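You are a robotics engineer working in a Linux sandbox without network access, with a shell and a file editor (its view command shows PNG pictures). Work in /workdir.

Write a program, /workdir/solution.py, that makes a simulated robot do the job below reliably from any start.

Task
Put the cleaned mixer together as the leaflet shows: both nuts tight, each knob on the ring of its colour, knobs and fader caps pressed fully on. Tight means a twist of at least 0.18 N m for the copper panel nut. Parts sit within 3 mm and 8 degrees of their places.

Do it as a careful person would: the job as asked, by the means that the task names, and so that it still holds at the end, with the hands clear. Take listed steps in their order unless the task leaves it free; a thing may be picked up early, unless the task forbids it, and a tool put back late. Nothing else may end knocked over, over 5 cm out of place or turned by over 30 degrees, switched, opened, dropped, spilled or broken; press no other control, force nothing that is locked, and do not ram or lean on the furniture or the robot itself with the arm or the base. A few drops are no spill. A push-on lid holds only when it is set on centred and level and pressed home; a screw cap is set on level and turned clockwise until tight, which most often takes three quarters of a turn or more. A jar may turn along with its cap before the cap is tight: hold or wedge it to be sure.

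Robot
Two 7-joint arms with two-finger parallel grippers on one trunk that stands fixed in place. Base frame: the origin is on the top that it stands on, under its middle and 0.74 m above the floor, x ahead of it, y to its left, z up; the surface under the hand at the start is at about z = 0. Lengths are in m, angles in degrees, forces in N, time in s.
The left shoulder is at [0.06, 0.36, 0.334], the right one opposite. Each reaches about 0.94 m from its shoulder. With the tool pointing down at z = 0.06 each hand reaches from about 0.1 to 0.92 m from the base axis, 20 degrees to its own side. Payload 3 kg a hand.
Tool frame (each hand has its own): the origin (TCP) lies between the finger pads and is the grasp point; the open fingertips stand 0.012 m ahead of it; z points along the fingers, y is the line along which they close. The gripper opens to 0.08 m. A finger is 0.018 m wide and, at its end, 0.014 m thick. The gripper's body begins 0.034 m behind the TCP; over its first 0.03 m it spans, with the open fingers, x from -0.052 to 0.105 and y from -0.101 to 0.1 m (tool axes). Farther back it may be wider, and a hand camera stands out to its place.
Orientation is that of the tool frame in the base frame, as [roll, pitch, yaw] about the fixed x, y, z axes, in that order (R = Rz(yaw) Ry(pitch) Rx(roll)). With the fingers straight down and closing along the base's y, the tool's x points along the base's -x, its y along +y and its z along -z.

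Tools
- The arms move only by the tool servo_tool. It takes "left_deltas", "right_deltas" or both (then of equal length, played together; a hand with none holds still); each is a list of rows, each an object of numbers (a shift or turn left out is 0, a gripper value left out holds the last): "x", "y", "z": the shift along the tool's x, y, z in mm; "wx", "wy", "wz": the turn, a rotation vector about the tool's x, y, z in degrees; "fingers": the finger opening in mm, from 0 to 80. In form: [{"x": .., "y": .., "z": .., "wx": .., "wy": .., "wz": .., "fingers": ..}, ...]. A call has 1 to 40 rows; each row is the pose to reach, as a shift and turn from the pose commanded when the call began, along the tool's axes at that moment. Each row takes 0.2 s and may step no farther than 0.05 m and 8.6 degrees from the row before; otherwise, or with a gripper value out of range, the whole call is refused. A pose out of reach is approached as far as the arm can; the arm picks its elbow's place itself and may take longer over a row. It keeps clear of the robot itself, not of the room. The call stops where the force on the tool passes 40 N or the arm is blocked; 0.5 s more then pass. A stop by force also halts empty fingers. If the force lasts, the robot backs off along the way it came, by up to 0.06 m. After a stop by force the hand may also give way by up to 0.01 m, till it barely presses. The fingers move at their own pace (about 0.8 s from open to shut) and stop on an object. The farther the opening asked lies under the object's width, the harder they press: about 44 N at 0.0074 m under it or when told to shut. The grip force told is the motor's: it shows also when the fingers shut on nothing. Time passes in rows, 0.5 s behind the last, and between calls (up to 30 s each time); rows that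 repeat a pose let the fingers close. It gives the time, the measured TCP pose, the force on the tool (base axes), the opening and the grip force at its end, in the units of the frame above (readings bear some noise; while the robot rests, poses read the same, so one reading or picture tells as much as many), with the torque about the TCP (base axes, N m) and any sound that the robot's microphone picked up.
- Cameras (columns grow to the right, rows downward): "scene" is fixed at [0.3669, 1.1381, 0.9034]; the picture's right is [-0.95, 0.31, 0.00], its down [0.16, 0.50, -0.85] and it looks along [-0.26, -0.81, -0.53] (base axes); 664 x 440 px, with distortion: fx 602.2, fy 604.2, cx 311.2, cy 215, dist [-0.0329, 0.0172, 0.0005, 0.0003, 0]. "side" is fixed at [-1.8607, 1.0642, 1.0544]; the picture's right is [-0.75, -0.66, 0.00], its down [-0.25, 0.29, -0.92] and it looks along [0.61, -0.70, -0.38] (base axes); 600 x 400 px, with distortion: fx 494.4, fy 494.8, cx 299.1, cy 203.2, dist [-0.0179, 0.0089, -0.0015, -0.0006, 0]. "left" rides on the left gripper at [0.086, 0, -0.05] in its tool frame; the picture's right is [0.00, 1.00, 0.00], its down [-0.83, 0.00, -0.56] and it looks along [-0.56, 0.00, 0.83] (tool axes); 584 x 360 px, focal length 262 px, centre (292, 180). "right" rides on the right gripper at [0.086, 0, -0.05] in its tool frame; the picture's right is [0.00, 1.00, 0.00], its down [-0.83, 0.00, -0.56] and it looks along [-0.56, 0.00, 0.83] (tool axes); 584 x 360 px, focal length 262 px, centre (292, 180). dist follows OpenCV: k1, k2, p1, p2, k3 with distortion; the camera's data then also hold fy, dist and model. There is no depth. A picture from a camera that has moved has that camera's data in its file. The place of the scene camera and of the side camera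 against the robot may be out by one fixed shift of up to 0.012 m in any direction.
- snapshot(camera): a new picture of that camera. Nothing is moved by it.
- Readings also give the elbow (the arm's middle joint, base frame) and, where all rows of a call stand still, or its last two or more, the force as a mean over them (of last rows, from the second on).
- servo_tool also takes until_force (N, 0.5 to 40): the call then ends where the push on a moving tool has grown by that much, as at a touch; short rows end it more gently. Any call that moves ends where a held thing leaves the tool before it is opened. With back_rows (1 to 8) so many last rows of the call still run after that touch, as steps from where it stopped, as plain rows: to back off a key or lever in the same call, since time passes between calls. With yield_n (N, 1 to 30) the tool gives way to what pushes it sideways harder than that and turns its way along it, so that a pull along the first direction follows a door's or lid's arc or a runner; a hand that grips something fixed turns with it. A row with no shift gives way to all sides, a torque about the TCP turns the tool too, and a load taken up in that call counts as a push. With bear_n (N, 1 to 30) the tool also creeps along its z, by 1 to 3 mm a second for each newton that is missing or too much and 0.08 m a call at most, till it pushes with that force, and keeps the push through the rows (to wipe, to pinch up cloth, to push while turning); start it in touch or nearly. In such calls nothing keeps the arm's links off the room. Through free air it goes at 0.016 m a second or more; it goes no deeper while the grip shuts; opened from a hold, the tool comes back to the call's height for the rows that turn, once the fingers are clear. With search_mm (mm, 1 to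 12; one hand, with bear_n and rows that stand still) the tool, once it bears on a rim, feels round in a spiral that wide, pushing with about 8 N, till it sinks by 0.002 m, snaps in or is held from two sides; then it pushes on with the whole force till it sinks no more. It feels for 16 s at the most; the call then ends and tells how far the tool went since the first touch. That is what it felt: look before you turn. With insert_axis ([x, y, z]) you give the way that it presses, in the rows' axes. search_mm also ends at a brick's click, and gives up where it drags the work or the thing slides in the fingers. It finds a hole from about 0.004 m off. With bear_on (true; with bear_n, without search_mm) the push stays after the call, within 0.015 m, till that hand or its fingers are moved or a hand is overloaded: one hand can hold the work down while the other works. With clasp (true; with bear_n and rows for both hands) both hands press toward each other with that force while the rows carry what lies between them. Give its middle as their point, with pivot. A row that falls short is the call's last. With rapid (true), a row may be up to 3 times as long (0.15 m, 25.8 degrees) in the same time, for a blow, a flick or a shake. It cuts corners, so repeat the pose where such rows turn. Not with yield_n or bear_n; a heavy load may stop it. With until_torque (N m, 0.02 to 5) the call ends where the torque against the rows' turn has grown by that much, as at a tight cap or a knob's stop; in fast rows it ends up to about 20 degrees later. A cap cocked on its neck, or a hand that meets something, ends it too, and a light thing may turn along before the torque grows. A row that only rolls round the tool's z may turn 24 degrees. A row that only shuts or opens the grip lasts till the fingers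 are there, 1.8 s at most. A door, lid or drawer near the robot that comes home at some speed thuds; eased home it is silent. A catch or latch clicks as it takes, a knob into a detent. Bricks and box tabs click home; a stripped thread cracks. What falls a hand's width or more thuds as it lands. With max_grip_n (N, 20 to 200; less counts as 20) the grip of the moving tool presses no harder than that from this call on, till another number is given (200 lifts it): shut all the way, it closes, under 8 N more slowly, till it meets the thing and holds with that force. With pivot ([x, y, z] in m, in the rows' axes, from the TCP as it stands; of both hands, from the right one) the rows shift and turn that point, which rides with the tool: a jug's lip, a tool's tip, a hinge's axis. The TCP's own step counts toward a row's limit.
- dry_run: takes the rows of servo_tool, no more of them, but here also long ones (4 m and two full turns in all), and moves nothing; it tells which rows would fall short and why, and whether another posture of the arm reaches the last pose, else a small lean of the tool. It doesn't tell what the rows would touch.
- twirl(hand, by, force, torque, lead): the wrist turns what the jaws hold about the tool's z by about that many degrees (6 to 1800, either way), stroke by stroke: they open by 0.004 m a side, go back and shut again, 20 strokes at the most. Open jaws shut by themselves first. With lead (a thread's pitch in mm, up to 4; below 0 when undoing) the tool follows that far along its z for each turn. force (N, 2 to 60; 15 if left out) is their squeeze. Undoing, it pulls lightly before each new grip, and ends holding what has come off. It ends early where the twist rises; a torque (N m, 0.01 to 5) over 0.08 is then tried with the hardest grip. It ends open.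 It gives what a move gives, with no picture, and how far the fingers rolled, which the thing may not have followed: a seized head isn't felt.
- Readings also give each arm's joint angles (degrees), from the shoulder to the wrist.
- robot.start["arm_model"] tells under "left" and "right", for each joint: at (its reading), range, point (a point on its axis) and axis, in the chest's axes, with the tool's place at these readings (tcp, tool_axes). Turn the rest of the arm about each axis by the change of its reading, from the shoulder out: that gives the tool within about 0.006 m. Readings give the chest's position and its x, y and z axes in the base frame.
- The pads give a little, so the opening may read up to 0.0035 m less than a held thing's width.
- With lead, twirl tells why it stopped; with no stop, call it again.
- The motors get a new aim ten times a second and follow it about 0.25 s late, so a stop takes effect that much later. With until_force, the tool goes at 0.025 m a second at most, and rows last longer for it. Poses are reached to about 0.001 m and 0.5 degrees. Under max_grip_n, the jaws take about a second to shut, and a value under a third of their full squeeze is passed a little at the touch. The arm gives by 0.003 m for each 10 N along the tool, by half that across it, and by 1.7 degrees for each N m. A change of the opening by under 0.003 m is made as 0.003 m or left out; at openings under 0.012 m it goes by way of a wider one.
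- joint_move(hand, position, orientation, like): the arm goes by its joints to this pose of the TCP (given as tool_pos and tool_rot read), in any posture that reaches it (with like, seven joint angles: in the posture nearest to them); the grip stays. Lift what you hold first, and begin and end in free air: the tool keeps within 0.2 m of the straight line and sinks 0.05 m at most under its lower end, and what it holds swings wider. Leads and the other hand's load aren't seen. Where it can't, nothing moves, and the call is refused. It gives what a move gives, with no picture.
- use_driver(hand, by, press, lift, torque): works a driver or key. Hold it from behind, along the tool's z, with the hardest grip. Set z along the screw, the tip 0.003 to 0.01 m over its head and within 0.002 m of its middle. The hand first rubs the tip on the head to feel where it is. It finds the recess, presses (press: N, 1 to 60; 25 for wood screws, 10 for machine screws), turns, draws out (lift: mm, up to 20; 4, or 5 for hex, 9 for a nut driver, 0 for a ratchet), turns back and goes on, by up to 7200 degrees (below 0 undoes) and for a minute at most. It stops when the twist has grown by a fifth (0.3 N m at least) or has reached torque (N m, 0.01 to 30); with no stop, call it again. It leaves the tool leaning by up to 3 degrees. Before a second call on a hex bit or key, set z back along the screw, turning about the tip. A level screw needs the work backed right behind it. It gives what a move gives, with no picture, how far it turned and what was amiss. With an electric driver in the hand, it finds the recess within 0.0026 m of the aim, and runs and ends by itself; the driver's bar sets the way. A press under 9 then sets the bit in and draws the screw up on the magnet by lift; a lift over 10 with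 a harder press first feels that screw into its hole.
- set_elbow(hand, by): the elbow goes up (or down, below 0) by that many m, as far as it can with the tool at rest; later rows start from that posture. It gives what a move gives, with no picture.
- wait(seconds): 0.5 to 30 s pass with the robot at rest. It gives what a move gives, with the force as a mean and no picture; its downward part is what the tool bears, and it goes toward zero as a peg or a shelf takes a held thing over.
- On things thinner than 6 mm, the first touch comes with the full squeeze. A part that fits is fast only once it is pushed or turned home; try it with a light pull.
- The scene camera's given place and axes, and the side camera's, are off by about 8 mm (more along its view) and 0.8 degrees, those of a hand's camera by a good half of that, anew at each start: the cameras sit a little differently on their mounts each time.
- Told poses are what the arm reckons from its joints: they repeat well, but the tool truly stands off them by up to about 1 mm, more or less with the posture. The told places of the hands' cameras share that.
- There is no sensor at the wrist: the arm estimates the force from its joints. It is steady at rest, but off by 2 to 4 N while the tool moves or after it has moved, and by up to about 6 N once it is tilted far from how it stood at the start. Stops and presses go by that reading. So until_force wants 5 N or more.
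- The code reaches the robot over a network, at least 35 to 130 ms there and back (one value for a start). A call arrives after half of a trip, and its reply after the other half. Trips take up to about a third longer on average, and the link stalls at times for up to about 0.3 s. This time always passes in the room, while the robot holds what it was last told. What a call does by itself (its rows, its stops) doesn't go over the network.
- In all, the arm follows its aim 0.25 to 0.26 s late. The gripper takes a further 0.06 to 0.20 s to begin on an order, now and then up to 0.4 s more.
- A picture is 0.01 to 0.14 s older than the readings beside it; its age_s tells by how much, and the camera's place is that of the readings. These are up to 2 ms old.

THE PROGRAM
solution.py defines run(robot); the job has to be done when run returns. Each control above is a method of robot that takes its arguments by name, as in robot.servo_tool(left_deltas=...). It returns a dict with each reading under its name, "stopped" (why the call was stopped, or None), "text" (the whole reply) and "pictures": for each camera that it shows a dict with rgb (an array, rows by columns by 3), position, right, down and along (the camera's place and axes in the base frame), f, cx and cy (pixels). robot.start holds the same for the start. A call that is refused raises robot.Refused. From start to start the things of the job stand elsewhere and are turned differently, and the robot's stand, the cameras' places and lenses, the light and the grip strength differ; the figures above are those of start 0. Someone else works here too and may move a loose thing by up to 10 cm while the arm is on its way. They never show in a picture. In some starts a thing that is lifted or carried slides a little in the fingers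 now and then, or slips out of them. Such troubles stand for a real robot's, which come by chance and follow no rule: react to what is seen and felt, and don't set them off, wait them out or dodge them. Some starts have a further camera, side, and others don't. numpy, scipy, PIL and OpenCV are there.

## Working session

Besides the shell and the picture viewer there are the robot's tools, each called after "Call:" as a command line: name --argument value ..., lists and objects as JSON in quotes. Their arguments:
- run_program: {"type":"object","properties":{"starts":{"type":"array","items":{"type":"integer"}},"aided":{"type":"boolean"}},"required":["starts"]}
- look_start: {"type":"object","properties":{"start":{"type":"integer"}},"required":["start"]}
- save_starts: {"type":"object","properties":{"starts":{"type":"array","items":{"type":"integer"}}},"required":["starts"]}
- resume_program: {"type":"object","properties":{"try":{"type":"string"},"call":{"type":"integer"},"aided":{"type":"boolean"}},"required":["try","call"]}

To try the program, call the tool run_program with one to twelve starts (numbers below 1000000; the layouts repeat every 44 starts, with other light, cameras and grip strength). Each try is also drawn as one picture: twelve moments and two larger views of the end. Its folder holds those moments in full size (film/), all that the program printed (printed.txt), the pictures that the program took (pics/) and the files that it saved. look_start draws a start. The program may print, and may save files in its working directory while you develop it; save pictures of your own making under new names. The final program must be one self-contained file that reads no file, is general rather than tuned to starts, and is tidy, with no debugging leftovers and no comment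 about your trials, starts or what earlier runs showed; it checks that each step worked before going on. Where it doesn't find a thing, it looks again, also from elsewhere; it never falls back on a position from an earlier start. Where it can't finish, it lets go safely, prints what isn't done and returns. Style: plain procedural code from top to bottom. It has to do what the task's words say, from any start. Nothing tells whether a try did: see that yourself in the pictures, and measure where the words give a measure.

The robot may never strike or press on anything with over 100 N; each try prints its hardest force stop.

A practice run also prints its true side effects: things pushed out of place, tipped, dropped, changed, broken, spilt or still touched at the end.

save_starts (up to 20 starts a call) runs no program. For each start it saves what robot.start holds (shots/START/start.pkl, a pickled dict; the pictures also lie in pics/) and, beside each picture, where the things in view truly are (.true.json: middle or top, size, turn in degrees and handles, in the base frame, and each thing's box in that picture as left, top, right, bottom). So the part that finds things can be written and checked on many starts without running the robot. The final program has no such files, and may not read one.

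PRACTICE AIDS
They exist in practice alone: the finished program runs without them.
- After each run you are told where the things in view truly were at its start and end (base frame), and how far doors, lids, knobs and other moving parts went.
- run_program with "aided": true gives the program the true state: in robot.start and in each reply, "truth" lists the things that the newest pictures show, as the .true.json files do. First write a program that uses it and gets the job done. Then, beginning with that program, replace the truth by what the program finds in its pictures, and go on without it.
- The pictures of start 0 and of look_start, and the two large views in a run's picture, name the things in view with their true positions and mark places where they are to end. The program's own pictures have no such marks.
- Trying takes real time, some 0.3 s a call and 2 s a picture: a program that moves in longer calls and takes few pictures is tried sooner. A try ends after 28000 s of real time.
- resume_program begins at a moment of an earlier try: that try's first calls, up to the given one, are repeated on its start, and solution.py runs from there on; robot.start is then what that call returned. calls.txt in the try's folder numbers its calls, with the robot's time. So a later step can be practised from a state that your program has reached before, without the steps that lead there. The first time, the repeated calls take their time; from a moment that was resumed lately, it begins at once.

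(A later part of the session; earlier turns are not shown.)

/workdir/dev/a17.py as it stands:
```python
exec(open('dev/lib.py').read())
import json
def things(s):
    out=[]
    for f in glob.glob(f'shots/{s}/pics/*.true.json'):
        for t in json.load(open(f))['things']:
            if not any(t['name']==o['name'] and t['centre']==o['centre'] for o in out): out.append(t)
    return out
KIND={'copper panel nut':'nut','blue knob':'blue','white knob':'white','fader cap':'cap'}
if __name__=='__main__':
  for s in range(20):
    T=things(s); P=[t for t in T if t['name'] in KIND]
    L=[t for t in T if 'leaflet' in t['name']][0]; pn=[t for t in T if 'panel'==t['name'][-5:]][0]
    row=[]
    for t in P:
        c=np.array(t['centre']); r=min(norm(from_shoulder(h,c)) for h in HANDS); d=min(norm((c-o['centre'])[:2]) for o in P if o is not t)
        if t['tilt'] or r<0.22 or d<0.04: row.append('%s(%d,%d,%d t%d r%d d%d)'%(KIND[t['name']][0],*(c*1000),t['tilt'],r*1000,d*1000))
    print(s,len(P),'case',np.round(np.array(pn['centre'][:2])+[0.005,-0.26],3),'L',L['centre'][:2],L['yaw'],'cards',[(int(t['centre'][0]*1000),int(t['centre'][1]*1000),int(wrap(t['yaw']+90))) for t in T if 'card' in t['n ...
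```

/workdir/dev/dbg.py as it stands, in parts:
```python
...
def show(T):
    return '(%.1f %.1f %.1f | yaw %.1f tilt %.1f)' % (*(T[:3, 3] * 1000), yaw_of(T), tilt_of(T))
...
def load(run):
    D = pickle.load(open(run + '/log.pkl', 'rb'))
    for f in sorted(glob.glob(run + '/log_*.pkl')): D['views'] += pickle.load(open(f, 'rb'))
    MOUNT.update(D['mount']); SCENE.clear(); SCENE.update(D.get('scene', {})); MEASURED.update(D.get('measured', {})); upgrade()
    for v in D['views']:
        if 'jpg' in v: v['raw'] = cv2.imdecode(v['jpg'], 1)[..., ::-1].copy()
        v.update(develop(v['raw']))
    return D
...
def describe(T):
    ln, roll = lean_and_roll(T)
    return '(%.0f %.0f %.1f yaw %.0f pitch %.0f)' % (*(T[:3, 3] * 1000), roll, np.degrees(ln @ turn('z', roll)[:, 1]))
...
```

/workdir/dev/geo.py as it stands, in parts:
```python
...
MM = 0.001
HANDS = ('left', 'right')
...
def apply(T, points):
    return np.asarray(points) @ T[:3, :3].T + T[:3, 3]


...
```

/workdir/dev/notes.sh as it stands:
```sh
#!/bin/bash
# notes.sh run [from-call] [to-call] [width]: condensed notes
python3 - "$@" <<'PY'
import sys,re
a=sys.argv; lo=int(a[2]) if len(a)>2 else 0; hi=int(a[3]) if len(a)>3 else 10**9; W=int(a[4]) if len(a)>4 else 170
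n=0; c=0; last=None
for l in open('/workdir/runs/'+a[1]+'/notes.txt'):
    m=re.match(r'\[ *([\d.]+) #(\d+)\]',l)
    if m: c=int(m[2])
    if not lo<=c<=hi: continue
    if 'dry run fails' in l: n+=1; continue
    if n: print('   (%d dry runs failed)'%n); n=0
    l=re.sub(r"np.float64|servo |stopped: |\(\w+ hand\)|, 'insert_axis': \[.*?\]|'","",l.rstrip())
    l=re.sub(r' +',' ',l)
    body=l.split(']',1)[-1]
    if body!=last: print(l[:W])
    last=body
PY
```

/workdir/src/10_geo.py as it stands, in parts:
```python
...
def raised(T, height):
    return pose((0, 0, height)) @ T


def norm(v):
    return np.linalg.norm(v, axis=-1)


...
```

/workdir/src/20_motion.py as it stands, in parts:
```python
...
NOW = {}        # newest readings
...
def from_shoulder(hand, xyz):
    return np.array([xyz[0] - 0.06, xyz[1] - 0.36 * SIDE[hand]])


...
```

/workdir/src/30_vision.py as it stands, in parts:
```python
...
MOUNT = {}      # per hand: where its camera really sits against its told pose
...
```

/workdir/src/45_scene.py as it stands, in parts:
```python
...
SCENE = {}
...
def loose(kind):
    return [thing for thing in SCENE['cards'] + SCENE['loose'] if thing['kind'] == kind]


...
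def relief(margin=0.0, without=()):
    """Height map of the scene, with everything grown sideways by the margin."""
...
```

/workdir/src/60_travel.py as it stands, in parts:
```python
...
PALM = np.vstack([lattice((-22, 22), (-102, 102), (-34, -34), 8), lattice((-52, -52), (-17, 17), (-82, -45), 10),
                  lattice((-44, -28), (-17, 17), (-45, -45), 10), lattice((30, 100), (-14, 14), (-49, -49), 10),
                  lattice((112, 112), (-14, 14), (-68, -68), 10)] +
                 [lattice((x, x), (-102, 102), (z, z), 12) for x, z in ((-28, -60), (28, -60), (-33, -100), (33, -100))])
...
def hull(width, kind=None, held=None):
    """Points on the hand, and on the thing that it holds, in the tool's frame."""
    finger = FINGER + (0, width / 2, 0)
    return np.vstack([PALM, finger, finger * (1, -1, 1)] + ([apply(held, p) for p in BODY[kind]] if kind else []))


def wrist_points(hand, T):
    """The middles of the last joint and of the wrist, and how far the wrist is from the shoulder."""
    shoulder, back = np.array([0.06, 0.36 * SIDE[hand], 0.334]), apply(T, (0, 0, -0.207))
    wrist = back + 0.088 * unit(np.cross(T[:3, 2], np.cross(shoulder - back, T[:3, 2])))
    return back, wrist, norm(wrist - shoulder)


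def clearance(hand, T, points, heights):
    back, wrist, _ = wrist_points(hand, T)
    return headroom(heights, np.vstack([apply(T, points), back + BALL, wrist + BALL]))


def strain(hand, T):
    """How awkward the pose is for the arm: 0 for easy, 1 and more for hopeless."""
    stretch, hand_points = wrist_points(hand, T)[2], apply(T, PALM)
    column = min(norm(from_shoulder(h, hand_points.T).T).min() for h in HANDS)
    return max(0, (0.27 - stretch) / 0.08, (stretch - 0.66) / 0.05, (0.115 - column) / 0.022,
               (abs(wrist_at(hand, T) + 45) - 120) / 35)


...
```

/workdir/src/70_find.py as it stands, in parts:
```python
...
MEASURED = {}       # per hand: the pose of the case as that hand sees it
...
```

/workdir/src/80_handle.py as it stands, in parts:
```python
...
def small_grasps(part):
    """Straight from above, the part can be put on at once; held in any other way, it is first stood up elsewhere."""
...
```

```bash
cd /workdir && ls runs/028_start23 runs/028_start25; ls runs/028*.png runs/028_start23/film | head -30; dev/notes.sh 028_start23 0 100000 170 | tail -90 | cut -c1-170 | head -70
```

```text
runs/028_start23:
calls.txt
cp_cards.pkl
cp_panel.pkl
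cp_step0.pkl
cp_step1.pkl
cp_survey.pkl
film
film.png
log.pkl
log_040.pkl
log_080.pkl
notes.txt
pics
printed.txt
solution.py

runs/028_start25:
calls.txt
cp_cards.pkl
film
film.png
log.pkl
notes.txt
pics
printed.txt
solution.py
runs/028_start23/film:
00_0s.png
01_43s.png
02_71s.png
03_111s.png
04_158s.png
05_221s.png
06_296s.png
07_432s.png
08_597s.png
09_786s.png
10_876s.png
11_988s.png
   (1 dry runs failed)
[ 653.5 #384] joint_move {hand: left, position: [0.36, 0.62, 0.28]} None pos [359.9 620.2 280.1] F [1.9, 0.8, 0.5] M [-0.19, 0.24, 0.01] w 0.0598 q [-39.9, -22.6, -1.1, 1
   (1 dry runs failed)
[ 653.5 #385] no grasp for nut (146.9 281.1 11.7 | yaw -92.5 tilt 90.0)
[ 653.5 #385] lost nut near [0.15 0.28 0.01]
[ 663.3 #388] text: left hand out of reach, approached as far as the arm can: row 14 (row 14: the arm would meet the robots body; short by 0.02 m and 0.0 degrees)
[ 663.3 #388] travel stopped left out of reach (228.4 269.5 205.3 | yaw -165.1 tilt 161.7) goal (211.0 278.7 205.1 | yaw -165.0 tilt 162.0)
[ 664.1 #389] text: left hand out of reach, approached as far as the arm can: row 1 (row 1: the arm would meet the robots body; short by 0.015 m and 0.0 degrees)
[ 667.5 #391] found nut (146.8 281.3 11.8 | yaw -90.1 tilt 90.0) 0.84
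[ 667.5 #391] found nut (153.7 -3.3 12.4 | yaw 88.7 tilt 98.4) 0.65
[ 667.5 #391] rejected white (331.9 618.1 8.3 | yaw 163.1 tilt 90.0) 0.22
   (1 dry runs failed)
[ 667.5 #393] grasp nut left (148 -3 23.3 yaw 179 pitch 15) move cost 232 open 33
[ 681.5 #396] agreement 0.06
[ 681.5 #396] inspect nut False TRUE-est [ -8.7 283.3 -0.4] tilt 90/98
[ 681.5 #396] lost nut near [ 0.15 -0. 0.01]
[ 700.7 #404] found white (149.4 -235.1 9.0 | yaw -1.9 tilt 0.0) 0.33
[ 706.8 #405] joint_move {hand: left, position: [0.36, 0.62, 0.28]} None pos [360.1 619.5 279.7] F [1.4, -0.2, -1.3] M [-0.09, 0.37, -0.07] w 0.0598 q [17.2, -39.5, -55.7
   (1 dry runs failed)
[ 717.6 #410] joint_move {hand: left, position: [0.36, 0.62, 0.28]} None pos [359.5 620.3 279.9] F [0.5, 0.3, 0.3] M [-0.09, -0.09, 0.07] w 0.0598 q [-40.1, -22.6, -0.9, 
   (1 dry runs failed)
[ 717.6 #411] no grasp for nut (146.8 281.3 11.8 | yaw -90.1 tilt 90.0)
[ 717.6 #411] lost nut near [0.15 0.28 0.01]
[ 727.1 #414] text: left hand out of reach, approached as far as the arm can: row 14 (row 14: the arm would meet the robots body; short by 0.021 m and 0.0 degrees)
[ 727.1 #414] travel stopped left out of reach (229.4 269.0 205.0 | yaw -165.1 tilt 162.0) goal (211.0 278.9 205.1 | yaw -165.0 tilt 162.0)
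[ 728.0 #415] text: left hand out of reach, approached as far as the arm can: row 1 (row 1: the arm would meet the robots body; short by 0.014 m and 0.0 degrees)
[ 731.4 #417] found nut (146.9 281.2 11.7 | yaw -91.7 tilt 90.0) 0.84
[ 731.4 #417] found nut (153.7 -3.1 12.8 | yaw -89.5 tilt 98.7) 0.62
   (1 dry runs failed)
[ 731.4 #419] grasp nut left (148 -3 23.3 yaw 179 pitch 15) move cost 232 open 33
[ 745.1 #422] agreement 0.04
[ 745.1 #422] inspect nut False TRUE-est [ -8.7 283.1 -0.8] tilt 90/98
[ 745.1 #422] lost nut near [ 0.15 -0. 0.01]
[ 769.3 #431] joint_move {hand: left, position: [0.36, 0.62, 0.28]} None pos [360.2 620.5 280.3] F [1.2, 0.8, 0.1] M [-0.2, 0.33, 0.02] w 0.0598 q [17.4, -39.5, -55.9, 14
   (1 dry runs failed)
[ 780.1 #436] joint_move {hand: left, position: [0.36, 0.62, 0.28]} None pos [359.8 620.1 280.4] F [1.5, 1.3, 0.7] M [-0.12, 0.27, 0.07] w 0.0598 q [-40.0, -22.7, -1.0, 1
   (1 dry runs failed)
[ 780.1 #437] no grasp for nut (146.9 281.2 11.7 | yaw -91.7 tilt 90.0)
[ 780.1 #437] lost nut near [0.15 0.28 0.01]
[ 789.6 #440] text: left hand out of reach, approached as far as the arm can: row 14 (row 14: the arm would meet the robots body; short by 0.021 m and 0.0 degrees)
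[ 789.6 #440] travel stopped left out of reach (229.8 268.9 204.8 | yaw -165.0 tilt 162.2) goal (211.0 278.8 205.1 | yaw -165.0 tilt 162.0)
[ 790.5 #441] text: left hand out of reach, approached as far as the arm can: row 1 (row 1: the arm would meet the robots body; short by 0.014 m and 0.0 degrees)
[ 793.9 #443] found nut (146.9 280.9 11.8 | yaw -92.6 tilt 90.0) 0.83
[ 793.9 #443] found nut (153.2 -7.9 9.6 | yaw 86.4 tilt 99.2) 0.68
   (1 dry runs failed)
[ 805.7 #447] joint_move {hand: left, position: [0.36, 0.62, 0.28]} None pos [360.4 620.3 280.2] F [1.4, -0.2, 0.1] M [-0.14, 0.29, 0.09] w 0.08 q [-40.0, -22.4, -0.9, 15
   (5 dry runs failed)
[ 805.7 #453] grasp nut left (145 -8 17.1 yaw -2 pitch 0) move cost 270 open 33
[ 815.1 #456] agreement 0.32
[ 815.1 #456] inspect nut (148.2 -11.9 13.0 | yaw -68.9 tilt 129.4) TRUE-est [ -3.2 291.9 -1. ] tilt 90/129
[ 825.5 #460] grasp nut right (146 -12 23.3 yaw -177 pitch 15) move cost 210 open 35
[ 834.3 #463] agreement 0.05
[ 834.3 #463] inspect nut False TRUE-est [ -3.2 291.9 -1. ] tilt 90/129
[ 834.3 #463] lost nut near [ 0.15 -0.01 0.01]
[ 850.2 #469] joint_move {hand: left, position: [0.36, 0.62, 0.28]} None pos [360.5 620. 280. ] F [0.8, 1.1, 0.2] M [-0.2, 0.16, -0.08] w 0.0598 q [17.2, -39.5, -55.7, 14
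   (1 dry runs failed)
[ 863.6 #474] joint_move {hand: right, position: [0.36, -0.62, 0.28]} None pos [ 360. -619.5 280.3] F [1.2, 2.4, 1.0] M [-0.02, 0.38, 0.12] w 0.08 q [-40.5, -22.5, -0.4, 
[ 866.1 #475] joint_move {hand: left, position: [0.36, 0.62, 0.28]} None pos [359.8 620. 279.9] F [1.9, 0.8, 0.6] M [-0.27, 0.4, 0.06] w 0.0598 q [-40.3, -22.6, -0.5, 150
   (1 dry runs failed)
[ 866.1 #476] no grasp for nut (146.9 280.9 11.8 | yaw -92.6 tilt 90.0)
[ 866.1 #476] lost nut near [0.15 0.28 0.01]
[ 875.8 #479] text: left hand out of reach, approached as far as the arm can: row 14 (row 14: the arm would meet the robots body; short by 0.021 m and 0.0 degrees)
[ 875.8 #479] travel stopped left out of reach (229.4 268.2 205.3 | yaw -165.1 tilt 162.2) goal (211.0 278.5 205.1 | yaw -165.0 tilt 162.0)
[ 876.6 #480] text: left hand out of reach, approached as far as the arm can: row 1 (row 1: the arm would meet the robots body; short by 0.015 m and 0.0 degrees)
[ 880.1 #482] found nut (147.0 281.2 11.8 | yaw -91.9 tilt 90.0) 0.85
[ 880.1 #482] found nut (153.6 -6.1 11.3 | yaw 86.5 tilt 90.0) 0.49
[ 880.1 #482] rejected white (331.8 614.7 8.3 | yaw 162.5 tilt 90.0) 0.22
   (1 dry runs failed)
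[ 880.1 #484] grasp nut left (147 -6 23.0 yaw 176 pitch 25) move cost 232 open 33
[ 894.7 #487] agreement -0.07ls: cannot access 'runs/028*.png': No such file or directory
```

```bash
cd /workdir && dev/notes.sh 028_start25 0 100000 170 | cut -c1-170 | tail -40; cat dev/kin.py dev/m_reach.py dev/fake.py | head -120
```

```text
[ 76.4 #40] no grasp for card (361.7 -138.6 14.5 | yaw 1.6 tilt 0.9)
[ 76.4 #41] grasp card right (417 -245 29.6 yaw -0 pitch 0) straight cost 9 open 30
[ 80.0 #43] inspect card (420.1 -244.8 14.2 | yaw 179.9 tilt 0.2) TRUE-est [-0.2 -0.2 -0.7] tilt 0/0 dyaw 0
[ 80.0 #44] grasp card right (417 -245 29.2 yaw -0 pitch 0) straight cost 9 open 30
[ 86.1 #47] gripped 14.1 for 14.0 35.1 off [-0.35 0.56 -0.21]
[ 88.2 #48] [right] 6 {} row 6 : the held thing left the tool pos [ 416.5 -244.3 64.3] F [0.6, 0.6, -0.2] M [-0.05, 0.32, 0.09] w 0.0 26.9
[ 89.3 #49] wait {seconds: 0.5} None pos [359.1 619.5 278.7] F [-0.9, -0.4, 0.3] M [-0.07, -0.12, 0.14] w 0.08 q [-20.8, -23.9, -20.0, 150.3, -10.1, 52.9, -13.0]
[ 96.0 #55] measured right (414.7 0.1 30.0 | yaw -0.1 tilt 0.0) (414.8 -0.1 30.3 | yaw -0.1 tilt 0.0) [1. 1.]
[ 99.0 #57] cards [(424.8 -393.2 14.4 | yaw -114.6 tilt 0.9), (607.0 -190.8 43.0 | yaw -4.8 tilt 14.6), (361.7 -138.6 14.5 | yaw 1.6 tilt 0.9), (417.6 -244.1 14.5 | yaw 1
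[ 99.0 #58] grasp card right (415 -244 29.5 yaw -3 pitch 1) straight cost 9 open 30
[ 102.3 #60] inspect card (418.0 -243.8 14.1 | yaw 177.4 tilt 0.2) TRUE-est [-0.1 -0.3 -0.6] tilt 0/0 dyaw -0
[ 102.3 #61] grasp card right (415 -244 29.1 yaw -3 pitch 0) straight cost 9 open 30
[ 108.7 #64] gripped 14.1 for 14.0 35.3 off [-0.38 0.21 -0.3 ]
[ 110.5 #66] in hand [-0.05 0.13 0.31 -0.16 -0.01 0.04] 0.98 TRUE-est [ 0.1 -0.2 -0.9] tilt 0/0 dyaw 1
[ 118.4 #70] in hand [-0.18 -0.06 -0.17 -0.14 -0.01 -0.09] 0.74 TRUE-est [0.3 0.3 0.1] tilt 0/0 dyaw 0
[ 121.8 #73] in hand [-0.21 -0.24 0.45 0.13 0.01 -0.12] 0.76 TRUE-est [ 0.3 0.5 -0.8] tilt 0/0 dyaw -0
[ 130.2 #77] [right] 21 {until_force: 7} row 20 : touch pos [418.6 55.6 46.6] F [0.8, 0.6, 1.5] M [-0.12, 0.28, 0.02] w 0.0141 35.0
[ 130.2 #77] down to 0.8
[ 139.8 #82] seated? card (415.4 55.8 32.4 | yaw 0.1 tilt 0.4) seat (414.9 55.0 31.7 | yaw -0.1 tilt 0.0) 0.88 worst 1.4 TRUE-est [-0.5 0.1 -0.9] tilt 0/0 dyaw -0
[ 139.8 #82] no grasp for card (607.0 -190.8 43.0 | yaw -4.8 tilt 14.6)
[ 139.8 #83] grasp card right (424 -396 29.4 yaw 65 pitch -0) straight cost 9 open 30
[ 143.9 #85] inspect card (425.1 -392.6 14.2 | yaw -114.8 tilt 0.2) TRUE-est [-0.1 -0.4 -0.7] tilt 0/0 dyaw -0
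[ 143.9 #86] grasp card right (424 -395 29.2 yaw 65 pitch 0) straight cost 9 open 30
[ 149.9 #89] gripped 14.1 for 14.0 34.6 off [ 0.24 0.12 -0.62]
[ 151.7 #91] in hand [-0.26 0.17 0.06 -0.01 -0.01 -0.01] 1.0 TRUE-est [-0.3 -0.2 -0.1] tilt 0/0 dyaw -0
[ 157.2 #94] in hand [-0.49 -0.01 0.24 0.43 0.12 -0.31] 0.65 TRUE-est [ 0.8 0.1 -1.1] tilt 0/0 dyaw 1
[ 160.2 #97] in hand [ 0.37 -0.19 -0.45 -0.24 -0.02 0.2 ] 0.83 TRUE-est [ 0.5 0.3 -0.4] tilt 0/0 dyaw -0
[ 168.5 #101] [right] 21 {until_force: 7} row 20 : touch pos [418.4 0.4 46.8] F [0.1, 1.6, 0.8] M [-0.33, 0.15, 0.11] w 0.0141 34.6
[ 168.5 #101] down to 0.5
[ 177.9 #106] seated? card (416.0 0.3 32.7 | yaw -0.2 tilt 0.4) seat (414.8 -0.0 31.7 | yaw -0.1 tilt 0.0) 0.96 worst 2.1 TRUE-est [-0.1 -0.3 -1.2] tilt 0/0 dyaw 0
[ 177.9 #106] no grasp for card (361.7 -138.6 14.5 | yaw 1.6 tilt 0.9)
[ 177.9 #106] no grasp for card (607.0 -190.8 43.0 | yaw -4.8 tilt 14.6)
[ 177.9 #106] no grasp for card (361.7 -138.6 14.5 | yaw 1.6 tilt 0.9)
[ 177.9 #106] no grasp for card (607.0 -190.8 43.0 | yaw -4.8 tilt 14.6)
[ 177.9 #106] no grasp for card (361.7 -138.6 14.5 | yaw 1.6 tilt 0.9)
[ 177.9 #106] no grasp for card (607.0 -190.8 43.0 | yaw -4.8 tilt 14.6)
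[ 177.9 #106] no grasp for card (361.7 -138.6 14.5 | yaw 1.6 tilt 0.9)
[ 177.9 #106] no grasp for card (607.0 -190.8 43.0 | yaw -4.8 tilt 14.6)
[ 186.0 #109] joint_move {hand: right, position: [0.36, -0.62, 0.28]} None pos [ 359.7 -619.9 280. ] F [0.9, 0.8, 1.2] M [-0.16, 0.2, 0.07] w 0.0795 q [-40.0, -22.6, -0.9
[ 186.0 #109] END [not all cards are in, so the panel, nuts, knobs and caps are off] []
exec(open('/workdir/dev/lib.py').read())
START=pickle.load(open('/workdir/shots/0/start.pkl','rb'))
AM={h:{k:np.array(v,float) for k,v in START['arm_model'][h].items()} for h in HANDS}
CH=np.array([0,0,0.334])
def rod(a,t):
    K=np.array([[0,-a[2],a[1]],[a[2],0,-a[0]],[-a[1],a[0],0]])
    return np.eye(3)+np.sin(t)*K+(1-np.cos(t))*K@K
def fk(h,q):
    m=AM[h]; R=np.eye(3); t=CH.copy(); P=[];A=[]
    for i in range(7):
        p=R@m['point'][i]+t; a=R@unit(m['axis'][i]); P.append(p);A.append(a)
        Q=rod(a,np.radians(q[i]-m['at'][i])); R=Q@R; t=Q@(t-p)+p
    return pose(R@m['tcp']+t,R@Rotation.from_matrix(m['tool_axes'].T).as_matrix()),np.array(P),np.array(A)
def ik(h,T,q,n=40):
    q=np.array(q,float); lo,hi=AM[h]['range'].T
    for _ in range(n):
        X,P,A=fk(h,q)
        e=np.r_[T[:3,3]-X[:3,3],0.3*Rotation.from_matrix(T[:3,:3]@X[:3,:3].T).as_rotvec()]
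        if norm(e)<3e-4: return q
        J=np.vstack([np.cross(A,X[:3,3]-P).T,0.3*A.T])
        d=np.degrees(J.T@np.linalg.solve(J@J.T+1e-4*np.eye(6),e))
        q=np.clip(q+d*min(1,25/abs(d).max()),lo,hi)
    return None
def seg(a,b,r,n=5): return [np.r_[a+(b-a)*s,r] for s in np.linspace(0,1,n)]
def spheres(h,q):
    X,P,A=fk(h,q); sh=P[0]; base=sh*[1,1,0]; s=1 if h=='right' else -1
    f=A[4]*s; z=X[:3,2]
    low=seg(base+[-0.08,0,0.02],base+[0,0,0.02],0.075,3)+seg(base+[0,0,0.08],sh,0.062,7)+seg(sh-0.075*A[1],sh+0.075*A[1],0.06,4)+seg(sh,P[2],0.065,7)
    mid=seg(P[3]-0.06*A[3],P[3]+0.06*A[3],0.06,3)+seg(P[4]-0.36*f,P[4]-0.2*f,0.06,4)
    end=seg(P[4]-0.15*f,P[4],0.06,4)+seg(P[4]-0.07*A[5],P[4]+0.07*A[5],0.055,3)+seg(P[6]-0.137*z,P[6]-0.025*z,0.05,4)
    hand=[np.r_[apply(X,np.array(p[:3])*MM),p[3]*MM] for p in [(0,y,-62,32) for y in (-72,-36,0,36,72)]+[(82,y,-58,26) for y in (-20,20)]+[(50,0,-70,25),(-28,0,-65,26),(0,30,-5,15),(0,-30,-5,15)]]
    return np.array(low),np.array(mid),np.array(end+hand)
def dist(a,b): return (norm(a[:,None,:3]-b[None,:,:3])-a[:,None,3]-b[None,:,3]).min()
def margins(h,q,other):
    low,mid,end=spheres(h,q); lo,hi=AM[h]['range'].T
    return min(dist(low,end),dist(np.vstack([mid,end]),other)), np.minimum(q-lo,hi-q).min(), (np.vstack([mid,end[:11]])[:,2]-np.vstack([mid,end[:11]])[:,3]).min()

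import re
def assemble(robot):
    for hand, yaws, pitches in (('left', (150, 165, 180, 195, 210, 225), (-20, -28, -33)), ('left', (0, 15, 30, 45), (41, 47)), ('right', (-30, -15, 0, 15, 30), (41, 47))):
        for ang in (-20, 0, 20, 40):
            u = turn('z', ang)[:, 0]
            base = np.array([0.06, -0.36, 0.021])
            start = downward(base + u * 0.2 + (0, 0, 0.04), yaws[len(yaws) // 2], pitches[1])
            stop = travel(robot, hand, start, fingers=0.03)
            note('at', hand, ang, short(stop), describe(tool(hand)), NOW[hand + '_joint angles'])
            for pitch in pitches:
                out = []
                for yaw in yaws:
                    rs = np.arange(160, 99, -2)
                    poses = path(hand, tool(hand), [downward(base + u * 0.17, yaw, pitch)], 0.045)[-8:] + [downward(base + u * r * MM, yaw, pitch) for r in rs]
                    n = len(poses) - len(rs)
                    try:
                        t = robot.dry_run(**{hand + '_deltas': rows_for(hand, poses)})['text']
                    except robot.Refused:
                        out.append('%d:ref' % yaw); continue
                    m = re.search(r'fall short: rows? (\d+)', t)
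                    if m:
                        k = int(m[1]) - 1 - n
                        why = re.search(r'\(row \d+: ([^;]*)', t)[1]
                        out.append('%d:%s%s' % (yaw, rs[k] + 2 if k >= 0 else 'early', 'B' if 'body' in why else '[' + why[:14] + ']'))
                    else: out.append('%d:ok' % yaw)
                note('  ', hand, 'ang', ang, 'pitch', pitch, ' '.join(out))
    return []
exec(open('dev/a17.py').read().split("if __name__")[0])
import sys
class Fake:
    class Refused(Exception): pass
    def __init__(s, start):
        s.start = start; s.T = {h: pose(start[h+'_tool_pos'], turn('xyz', start[h+'_tool_rot'])) for h in HANDS}; s.w = {h: 0.08 for h in HANDS}; s.clock = 0; s.width = 0.014; s.turned = 0
    def reply(s, stopped=None, text=''):
        r = {'clock': s.clock, 'stopped': stopped, 'text': text}
        for h in HANDS:
            r.update({h+'_tool_pos': s.T[h][:3,3].tolist(), h+'_tool_rot': Rotation.from_matrix(s.T[h][:3,:3]).as_euler('xyz', degrees=True).tolist(), h+'_gripper_width': s.w[h], h+'_gripper_force': 30*(s.w[h]==s.width), h+'_ft_force': [0,0,0], h+'_moment': [0,0,0], h+'_joint angles': RELAXED})
        return r
    def servo_tool(s, **kw):
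        text = ''; stopped = None
        for h in HANDS:
            rows = kw.get(h+'_deltas')
            if not rows: continue
            assert 1 <= len(rows) <= 40, len(rows)
            prev = np.eye(4); T0 = s.T[h]
            for r in rows:
                D = pose(np.array([r.get(k,0) for k in 'xyz'])*MM, spin(np.radians([r.get(k,0) for k in ('wx','wy','wz')])))
                d, a = gap(prev, D); six = six_of(inv(prev) @ D)
                roll_only = d < 0.0012 and norm(six[3:5]) < 0.005
                if d > 0.05 or a > (24 if roll_only else 8.6): print('REFUSED step', d, a, six); traceback.print_stack(limit=4)
                prev = D
                if 'fingers' in r:
                    assert 0 <= r['fingers'] <= 80, r
                    s.w[h] = r['fingers']*MM if r['fingers'] > 0 else s.width
            s.T[h] = T0 @ prev; n = len(rows)
        s.clock += 0.2*n + 0.6
        if kw.get('bear_n', 0) >= 20: text = 'heard: snap'
        if 'until_torque' in kw:
            s.turned += 1
            if s.turned > 1: stopped = 'torque'
            if s.turned > 1: s.turned = 0
        return s.reply(stopped, text)
    def dry_run(s, **kw):
        for v in kw.values(): assert len(v) <= 40, len(v)
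        return {'text': 'every row'}
    def wait(s, seconds): return s.reply()
s = int(sys.argv[1]); fake = Fake(pickle.load(open(f'shots/{s}/start.pkl','rb')))
robot = Proxy(fake); NOW.update(fake.start); MOUNT.update(left=np.eye(4), right=np.eye(4))
TT = things(s); pn = [t for t in TT if t['name'][-5:] == 'panel'][0]; L = [t for t in TT if 'leaflet' in t['name']][0]
case = pose((pn['centre'][0]+0.005, pn['centre'][1]-0.26, 0.030)); rest = pose((*pn['centre'][:2], PANEL_Z))
SCENE.update(cards=[], loose=[], fitted=[], case=case, board=case, rest=rest, panel={'kind':'panel','pose':rest}, leaflet=pose((L['centre'][0]-0.097, L['centre'][1], 0)))
for t in TT:
    if 'card' in t['name']: SCENE['cards'].append({'kind':'card','pose':pose((*t['centre'][:2], BOARD_Z+PCB), turn('z', t['yaw']+90))})
    if t['name'] in KIND: SCENE['loose'].append({'kind':KIND[t['name']],'pose':pose(t['centre'], turn('z', t['yaw']+90) @ turn('x', t['tilt'])), 'sure':0.7, 'views':[]})
for h in HANDS: MEASURED[h] = case
def look(robot, hand): return None
def inspect(robot, hand, thing): return True
def check_hold(*a): return True
def check_small_hold(*a): return True
def is_seated(robot, hand, thing, seat): thing['pose'] = seat; return True
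def checkpoint(n): note('CP', n, 'cpu %.0f' % time.process_time())
def support(*a): return 1
def trace(*a): pass
```

View /workdir/runs/028_start23/film.png

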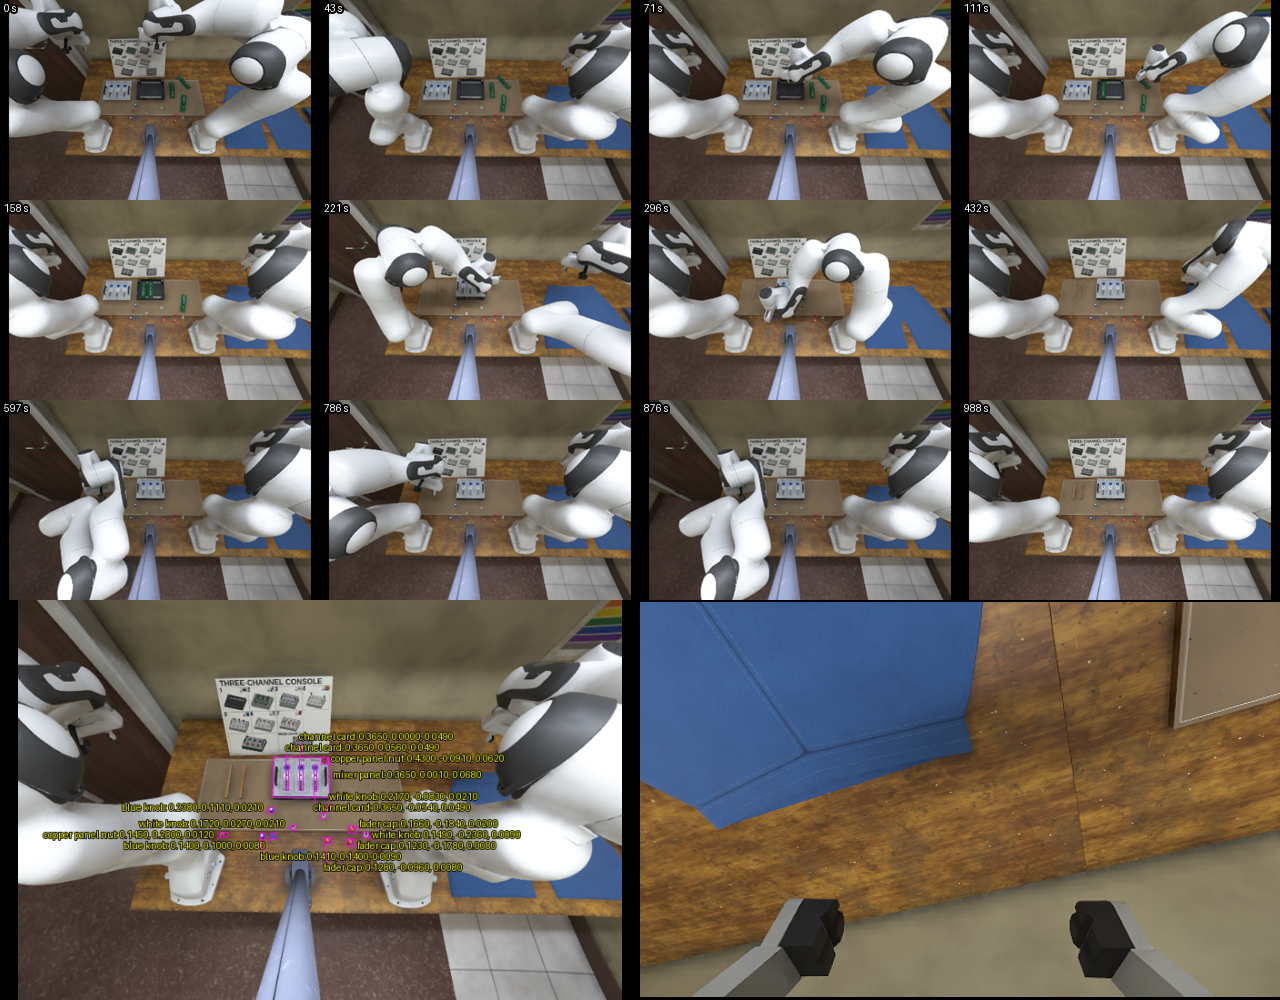

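```bash
cd /workdir && ls shots | tr '\n' ' '; cat > dev/a60.py <<'EOF'
exec(open('/workdir/dev/lib.py').read())
import json,os
for s in sorted(int(d) for d in os.listdir('shots') if d.isdigit()):
    fs=glob.glob(f'shots/{s}/**/*.true.json',recursive=True)
    T={}
    for f in fs:
        d=json.load(open(f))
        for t in (d if isinstance(d,list) else d.get('things',d)):
            T[(t['name'],tuple(t.get('centre',t.get('middle',[0,0,0]))))]=t
    case=[k[1] for k in T if 'panel' in k[0] and 'nut' not in k[0]]
    sm=[(min(norm(from_shoulder(h,k[1])) for h in HANDS)*1000,k[0][:5],np.round(np.array(k[1])*1000).astype(int).tolist(),T[k].get('tilt')) for k in T if any(n in k[0] for n in ('nut','knob','cap'))]
    sm.sort()
    print(s,np.round(np.array(case[0])*1000) if case else None,len(sm),[(round(a),b,c,d) for a,b,c,d in sm[:2]])
EOF
python3 dev/a60.py
```

```text
0 1 10 11 12 13 14 15 16 17 18 19 2 3 4 5 6 7 8 9 0 [410. 210.  40.] 11 [(132, 'white', [182, -309, 9], 0), (155, 'white', [183, -265, 9], 0)]
1 [410. 260.  40.] 11 [(157, 'fader', [217, -357, 20], 0), (170, 'white', [180, 239, 9], 0)]
2 [410. 260.  40.] 11 [(126, 'fader', [182, -330, 7], 90), (193, 'fader', [252, -341, 20], 0)]
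3 [410. 260.  40.] 11 [(171, 'white', [221, 303, 21], 0), (174, 'fader', [212, -276, 20], 0)]
4 [410. 260.  40.] 11 [(186, 'fader', [226, -277, 20], 0), (205, 'blue ', [224, -237, 21], 0)]
5 [410. 260.  40.] 11 [(159, 'blue ', [189, -267, 9], 0), (202, 'white', [240, -269, 21], 0)]
6 [410. 260.  40.] 11 [(157, 'coppe', [216, 343, 19], 0), (191, 'white', [172, -205, 9], 0)]
7 [410. 160.  40.] 11 [(180, 'blue ', [240, -363, 21], 0), (186, 'white', [173, -212, 9], 0)]
8 [410. 260.  40.] 11 [(157, 'coppe', [167, 245, 7], 0), (166, 'fader', [193, -261, 8], 0)]
9 [410. 260.  40.] 11 [(152, 'fader', [179, -265, 8], 0), (201, 'fader', [260, -379, 20], 0)]
10 [410. 160.  40.] 11 [(173, 'fader', [232, -374, 20], 0), (183, 'white', [215, -262, 21], 0)]
11 [410. 260.  40.] 11 [(161, 'blue ', [211, -304, 21], 0), (167, 'fader', [197, -265, 8], 0)]
12 [410. 260.  40.] 11 [(160, 'coppe', [215, 320, 19], 0), (176, 'fader', [182, -233, 8], 0)]
13 [410. 260.  40.] 11 [(206, 'blue ', [223, -234, 21], 0), (214, 'fader', [197, -196, 7], 90)]
14 [410. 260.  40.] 11 [(145, 'blue ', [169, -265, 9], 180), (174, 'coppe', [215, 281, 19], 0)]
15 [410. 160.  40.] 11 [(158, 'fader', [193, -275, 8], 0), (182, 'fader', [242, -352, 20], 0)]
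16 [410. 260.  40.] 11 [(164, 'coppe', [219, 318, 19], 0), (175, 'fader', [235, -370, 20], 0)]
17 [410. 260.  40.] 11 [(174, 'blue ', [196, -251, 8], 88), (190, 'white', [193, 225, 8], 88)]
18 [360. 210.  40.] 11 [(134, 'fader', [192, -339, 20], 0), (156, 'fader', [195, -281, 20], 0)]
19 [410. 260.  40.] 11 [(143, 'fader', [187, -295, 11], 90), (165, 'coppe', [213, 299, 19], 0)]
```

```bash
cd /workdir && grep -l " ang " runs/*/notes.txt; for f in $(grep -l " ang " runs/*/notes.txt); do grep " ang " $f | cut -c14-130 | head -40; done; grep "dry run fails" runs/028_start23/notes.txt | cut -c1-260 | sed -n '1,8p'
```

```text
runs/019_start2/notes.txt
    left ang -20 pitch -20 150:early[the arm is str] 165:early[the arm is str] 180:early[the arm is str] 195:134[the 
    left ang -20 pitch -28 150:early[the arm is str] 165:early[the arm is str] 180:early[the arm is str] 195:126B 210
    left ang -20 pitch -33 150:early[the arm is str] 165:early[the arm is str] 180:early[the arm is str] 195:122B 210
    left ang 0 pitch -20 150:136B 165:136B 180:134B 195:136B 210:136B 225:150B
    left ang 0 pitch -28 150:early[the arm is str] 165:126B 180:124B 195:128B 210:130B 225:142B
    left ang 0 pitch -33 150:early[the arm is str] 165:early[the arm is str] 180:118B 195:122B 210:124B 225:138B
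    left ang 20 pitch -20 150:154B 165:138B 180:140B 195:136B 210:138B 225:140B
    left ang 20 pitch -28 150:146B 165:132B 180:130B 195:128B 210:130B 225:132B
    left ang 20 pitch -33 150:142B 165:128B 180:126B 195:122B 210:124B 225:126B
    left ang 40 pitch -20 150:earlyB 165:162B 180:138B 195:140B 210:138B 225:138B
    left ang 40 pitch -28 150:earlyB 165:160B 180:132B 195:132B 210:130B 225:128B
    left ang 40 pitch -33 150:earlyB 165:154B 180:128B 195:128B 210:124B 225:122B
    left ang -20 pitch 41 0:early[the arm is str] 15:early[the arm is str] 30:140B 45:162B
    left ang -20 pitch 47 0:early[the arm is str] 15:early[the arm is str] 30:134B 45:162B
    left ang 0 pitch 41 0:140B 15:142B 30:140B 45:134B
    left ang 0 pitch 47 0:130B 15:132B 30:132B 45:128B
    left ang 20 pitch 41 0:144B 15:142B 30:144B 45:144B
    left ang 20 pitch 47 0:134B 15:132B 30:134B 45:134B
    left ang 40 pitch 41 0:140B 15:144B 30:144B 45:144B
    left ang 40 pitch 47 0:134B 15:136B 30:134B 45:134B
    right ang -20 pitch 41 -30:138B -15:138B 0:138B 15:134B 30:138B
    right ang -20 pitch 47 -30:126B -15:126B 0:128B 15:126B 30:134B
    right ang 0 pitch 41 -30:140B -15:142B 0:140B 15:142B 30:138B
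    right ang 0 pitch 47 -30:130B -15:130B 0:128B 15:130B 30:130B
    right ang 20 pitch 41 -30:134B -15:140B 0:144B 15:142B 30:142B
    right ang 20 pitch 47 -30:128B -15:132B 0:134B 15:132B 30:132B
    right ang 40 pitch 41 -30:earlyB -15:148B 0:140B 15:144B 30:144B
    right ang 40 pitch 47 -30:162B -15:142B 0:132B 15:134B 30:132B
[ 445.3 #218]   dry run fails right ['(157.7 279.9 22.5 | yaw -179.7 tilt 132.0)'] right hand would fall short: row 36, 37, 38, 39 (row 36: the arm would meet the robot's body; short by 0.021 m and 0.0 degrees; no clear posture reach
[ 451.3 #222]   dry run fails left ['(157.7 279.9 22.5 | yaw -179.7 tilt 132.0)'] left hand would fall short: row 28, 29, 30, 31 (row 28: the arm would meet the robot's body; short by 0.018 m and 0.0 degrees; no clear posture reache
[ 451.3 #223]   dry run fails left ['(157.7 279.9 22.5 | yaw -179.7 tilt 132.0)'] left hand would fall short: row 28, 29, 30, 31 (row 28: the arm would meet the robot's body; short by 0.018 m and 0.0 degrees; no clear posture reache
[ 455.7 #225]   dry run fails right ['(157.7 279.9 22.5 | yaw -179.7 tilt 132.0)'] right hand would fall short: row 20, 21, 22, 23 (row 20: the arm would meet the robot's body; short by 0.02 m and 0.0 degrees; no clear posture reache
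[ 460.2 #227]   dry run fails left ['(157.7 279.9 22.5 | yaw -179.7 tilt 132.0)'] left hand would fall short: row 28, 29, 30, 31 (row 28: the arm would meet the robot's body; short by 0.018 m and 0.0 degrees; no clear posture reache
[ 462.9 #229]   dry run fails right ['(157.7 279.9 22.5 | yaw -179.7 tilt 132.0)'] right hand would fall short: row 20, 21, 22, 23 (row 20: the arm would meet the robot's body; short by 0.02 m and 0.0 degrees; no clear posture reache
[ 490.3 #245]   dry run fails right ['(220.4 -1104.6 16.8 | yaw 165.0 tilt 152.0)'] right hand would fall short: row 4, 5, 6, 7, 8, 9, 10, 11, 12, 13, 14, 15, 16, 17 (row 4: joint 1 at its end (1 is at the shoulder); short by 0.019 m 
[ 490.3 #246]   dry run fails right ['(220.7 -1103.7 16.8 | yaw 150.0 tilt 152.0)'] right hand would fall short: row 4, 5, 6, 7, 8, 9, 10, 11, 12, 13, 14, 15, 16, 17 (row 4: joint 1 at its end (1 is at the shoulder); short by 0.012 m 
```

```bash
cd /workdir && cat > dev/a61.py <<'EOF'
exec(open('/workdir/dev/lib.py').read())
import sys
d=pickle.load(open('runs/028_start23/cp_step1.pkl','rb'))
MOUNT.update(d['mount']); SCENE.update(d['scene']); MEASURED.update(d['measured']); NOW.update(d['now'])
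for p in SCENE['loose']: print(p['kind'],show(p['pose']),round(p['sure'],2), round(min(norm(from_shoulder(h,p['pose'][:3,3])) for h in HANDS)*1000))
print(show(SCENE['board']))
part=min(loose('nut'),key=lambda p:norm(from_shoulder('left',p['pose'][:3,3])))
H=relief(2*MM,[part])
rows=[]
for o in small_grasps(part):
    pts=hull(o['opening'])
    for h in HANDS:
        lift=max(0,2*MM-clearance(h,o['tool'],pts,H))
        T=raised(o['tool'],lift)
        col=norm(from_shoulder('left',apply(T,PALM).T).T).min()
        rows.append((-col,describe(T),h,round(o['cost']),round(lift*1000,1),round(o['lift']*1000,1),round(strain(h,T),2),round(wrist_points(h,T)[2]*1000)))
rows.sort()
ok=[r for r in rows if r[4]<=r[5]]
print(len(rows),len(ok))
for r in ok[:16]: print(r)
print()
for r in rows[:400:16]: print(r)
EOF
python3 dev/a61.py
```

```text
blue (141.1 100.8 8.3 | yaw -77.9 tilt 90.0) 0.78 272
nut (146.7 279.9 11.7 | yaw -89.7 tilt 90.0) 0.77 118
blue (238.8 111.3 21.0 | yaw -21.3 tilt 0.0) 0.74 306
cap (166.1 -183.6 19.5 | yaw 115.7 tilt 0.0) 0.74 206
blue (142.2 140.0 9.0 | yaw 9.2 tilt 0.0) 0.68 235
cap (128.2 -95.6 7.5 | yaw 120.1 tilt 0.0) 0.68 273
cap (123.2 -177.8 7.5 | yaw -65.5 tilt 0.0) 0.65 193
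white (217.0 -82.5 21.0 | yaw 8.0 tilt 0.0) 0.59 319
nut (429.9 -637.2 13.4 | yaw -68.6 tilt 124.4) 0.45 462
white (172.5 27.3 21.0 | yaw 32.1 tilt 0.0) 0.41 351
nut (155.2 -515.7 12.6 | yaw -86.6 tilt 101.3) 0.39 182
(364.6 0.3 30.0 | yaw 0.1 tilt 0.0)
2640 434
(np.float64(-0.09428205842444891), '(158 280 22.5 yaw 0 pitch 48)', 'left', 280, np.float64(11.8), np.float64(14.1), np.float64(0.94), 230)
(np.float64(-0.09428205842444891), '(158 280 22.5 yaw 0 pitch 48)', 'right', 280, np.float64(11.8), np.float64(14.1), np.float64(0.94), 622)
(np.float64(-0.09240535758783779), '(155 280 22.5 yaw 0 pitch 48)', 'left', 244, np.float64(8.8), np.float64(11.2), np.float64(1.03), 228)
(np.float64(-0.09240535758783779), '(155 280 22.5 yaw 0 pitch 48)', 'right', 244, np.float64(8.8), np.float64(11.2), np.float64(1.03), 621)
(np.float64(-0.09056887559039731), '(152 280 22.5 yaw 0 pitch 48)', 'left', 224, np.float64(5.8), np.float64(8.2), np.float64(1.11), 226)
(np.float64(-0.09056887559039731), '(152 280 22.5 yaw 0 pitch 48)', 'left', 244, np.float64(5.8), np.float64(8.2), np.float64(1.11), 226)
(np.float64(-0.09056887559039731), '(152 280 22.5 yaw 0 pitch 48)', 'right', 224, np.float64(5.8), np.float64(8.2), np.float64(1.11), 620)
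(np.float64(-0.09056887559039731), '(152 280 22.5 yaw 0 pitch 48)', 'right', 244, np.float64(5.8), np.float64(8.2), np.float64(1.11), 620)
(np.float64(-0.09044896463168245), '(158 280 20.4 yaw 0 pitch 45)', 'left', 278, np.float64(9.0), np.float64(13.7), np.float64(1.12), 220)
(np.float64(-0.09044896463168245), '(158 280 20.4 yaw 0 pitch 45)', 'right', 278, np.float64(9.0), np.float64(13.7), np.float64(1.12), 618)
(np.float64(-0.08997470269676637), '(154 280 19.0 yaw -180 pitch -28)', 'left', 241, np.float64(2.6), np.float64(8.6), np.float64(1.4), 158)
(np.float64(-0.08997470269676637), '(154 280 19.0 yaw -180 pitch -28)', 'right', 241, np.float64(2.6), np.float64(8.6), np.float64(1.14), 593)
(np.float64(-0.08877510847680939), '(150 280 22.5 yaw 0 pitch 48)', 'left', 244, np.float64(2.8), np.float64(5.2), np.float64(1.19), 224)
(np.float64(-0.08877510847680939), '(150 280 22.5 yaw 0 pitch 48)', 'right', 244, np.float64(2.8), np.float64(5.2), np.float64(1.19), 619)
(np.float64(-0.0885578132274038), '(155 280 20.4 yaw 0 pitch 45)', 'left', 242, np.float64(6.2), np.float64(10.9), np.float64(1.2), 218)
(np.float64(-0.0885578132274038), '(155 280 20.4 yaw 0 pitch 45)', 'right', 242, np.float64(6.2), np.float64(10.9), np.float64(1.2), 617)

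(np.float64(-0.10371063800360512), '(156 274 28.5 yaw -30 pitch 52)', 'left', 334, np.float64(18.5), np.float64(14.7), np.float64(0.51), 260)
(np.float64(-0.09970135247184642), '(158 280 27.3 yaw 0 pitch 52)', 'left', 289, np.float64(17.3), np.float64(14.7), np.float64(0.7), 243)
(np.float64(-0.09792680364039137), '(157 277 28.8 yaw 165 pitch -28)', 'left', 300, np.float64(14.2), np.float64(10.5), np.float64(1.34), 163)
(np.float64(-0.09656955557813406), '(152 278 28.5 yaw -15 pitch 52)', 'left', 256, np.float64(12.2), np.float64(8.4), np.float64(0.84), 249)
(np.float64(-0.09609000156209056), '(153 280 27.3 yaw 0 pitch 52)', 'right', 233, np.float64(10.9), np.float64(8.4), np.float64(0.86), 626)
(np.float64(-0.09432892786654465), '(150 280 27.3 yaw 0 pitch 52)', 'left', 253, np.float64(7.8), np.float64(5.2), np.float64(0.94), 237)
(np.float64(-0.09394032748094913), '(148 279 28.5 yaw -30 pitch 52)', 'left', 334, np.float64(5.9), np.float64(2.1), np.float64(0.96), 251)
(np.float64(-0.09309884696664676), '(147 279 28.5 yaw -90 pitch 52)', 'left', 272, np.float64(5.9), np.float64(2.1), np.float64(1.0), 231)
(np.float64(-0.09204352863237288), '(147 279 28.5 yaw -75 pitch 52)', 'left', 294, np.float64(5.9), np.float64(2.1), np.float64(1.04), 242)
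(np.float64(-0.0911042189629471), '(148 276 28.8 yaw 105 pitch -28)', 'left', 231, np.float64(10.5), np.float64(6.7), np.float64(1.43), 156)
(np.float64(-0.0904744902873036), '(157 280 28.6 yaw -180 pitch -24)', 'left', 268, np.float64(13.3), np.float64(9.5), np.float64(1.59), 143)
(np.float64(-0.08986169724085147), '(147 280 28.8 yaw 120 pitch -28)', 'left', 273, np.float64(8.6), np.float64(4.8), np.float64(1.4), 158)
(np.float64(-0.08942708485505996), '(149 278 28.6 yaw 150 pitch -24)', 'right', 257, np.float64(10.1), np.float64(6.3), np.float64(1.16), 545)
(np.float64(-0.08828041384403237), '(147 280 28.8 yaw 165 pitch -28)', 'left', 264, np.float64(8.6), np.float64(4.8), np.float64(1.45), 154)
(np.float64(-0.08744590857612515), '(151 273 28.8 yaw -60 pitch 45)', 'left', 278, np.float64(14.7), np.float64(10.9), np.float64(1.25), 229)
(np.float64(-0.08693340421948056), '(147 269 29.0 yaw -90 pitch 41)', 'left', 268, np.float64(16.8), np.float64(13.0), np.float64(1.28), 198)
(np.float64(-0.08667373421334411), '(157 283 28.5 yaw 15 pitch 52)', 'left', 312, np.float64(18.5), np.float64(14.7), np.float64(1.29), 228)
(np.float64(-0.08569631514934878), '(158 280 29.0 yaw 0 pitch 41)', 'left', 277, np.float64(16.8), np.float64(13.0), np.float64(1.33), 201)
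(np.float64(-0.0849562946318512), '(146 280 28.6 yaw 120 pitch -24)', 'left', 272, np.float64(8.4), np.float64(4.6), np.float64(1.58), 144)
(np.float64(-0.08463650275070367), '(147 270 28.6 yaw 90 pitch -24)', 'left', 263, np.float64(13.3), np.float64(9.5), np.float64(1.67), 141)
(np.float64(-0.08382702422511691), '(155 280 19.9 yaw 0 pitch 41)', 'left', 241, np.float64(5.2), np.float64(10.4), np.float64(1.42), 203)
(np.float64(-0.08320396340108394), '(146 280 22.7 yaw 0 pitch 45)', 'left', 278, 0, np.float64(2.4), np.float64(1.45), 210)
(np.float64(-0.08240258429070955), '(147 277 28.8 yaw -75 pitch 45)', 'left', 256, np.float64(9.0), np.float64(5.2), np.float64(1.48), 217)
(np.float64(-0.08193533964475208), '(149 279 20.4 yaw -15 pitch 45)', 'left', 265, np.float64(0.5), np.float64(5.2), np.float64(1.5), 223)
(np.float64(-0.08095769736840237), '(149 272 29.0 yaw -75 pitch 41)', 'left', 255, np.float64(14.2), np.float64(10.4), np.float64(1.55), 206)
```

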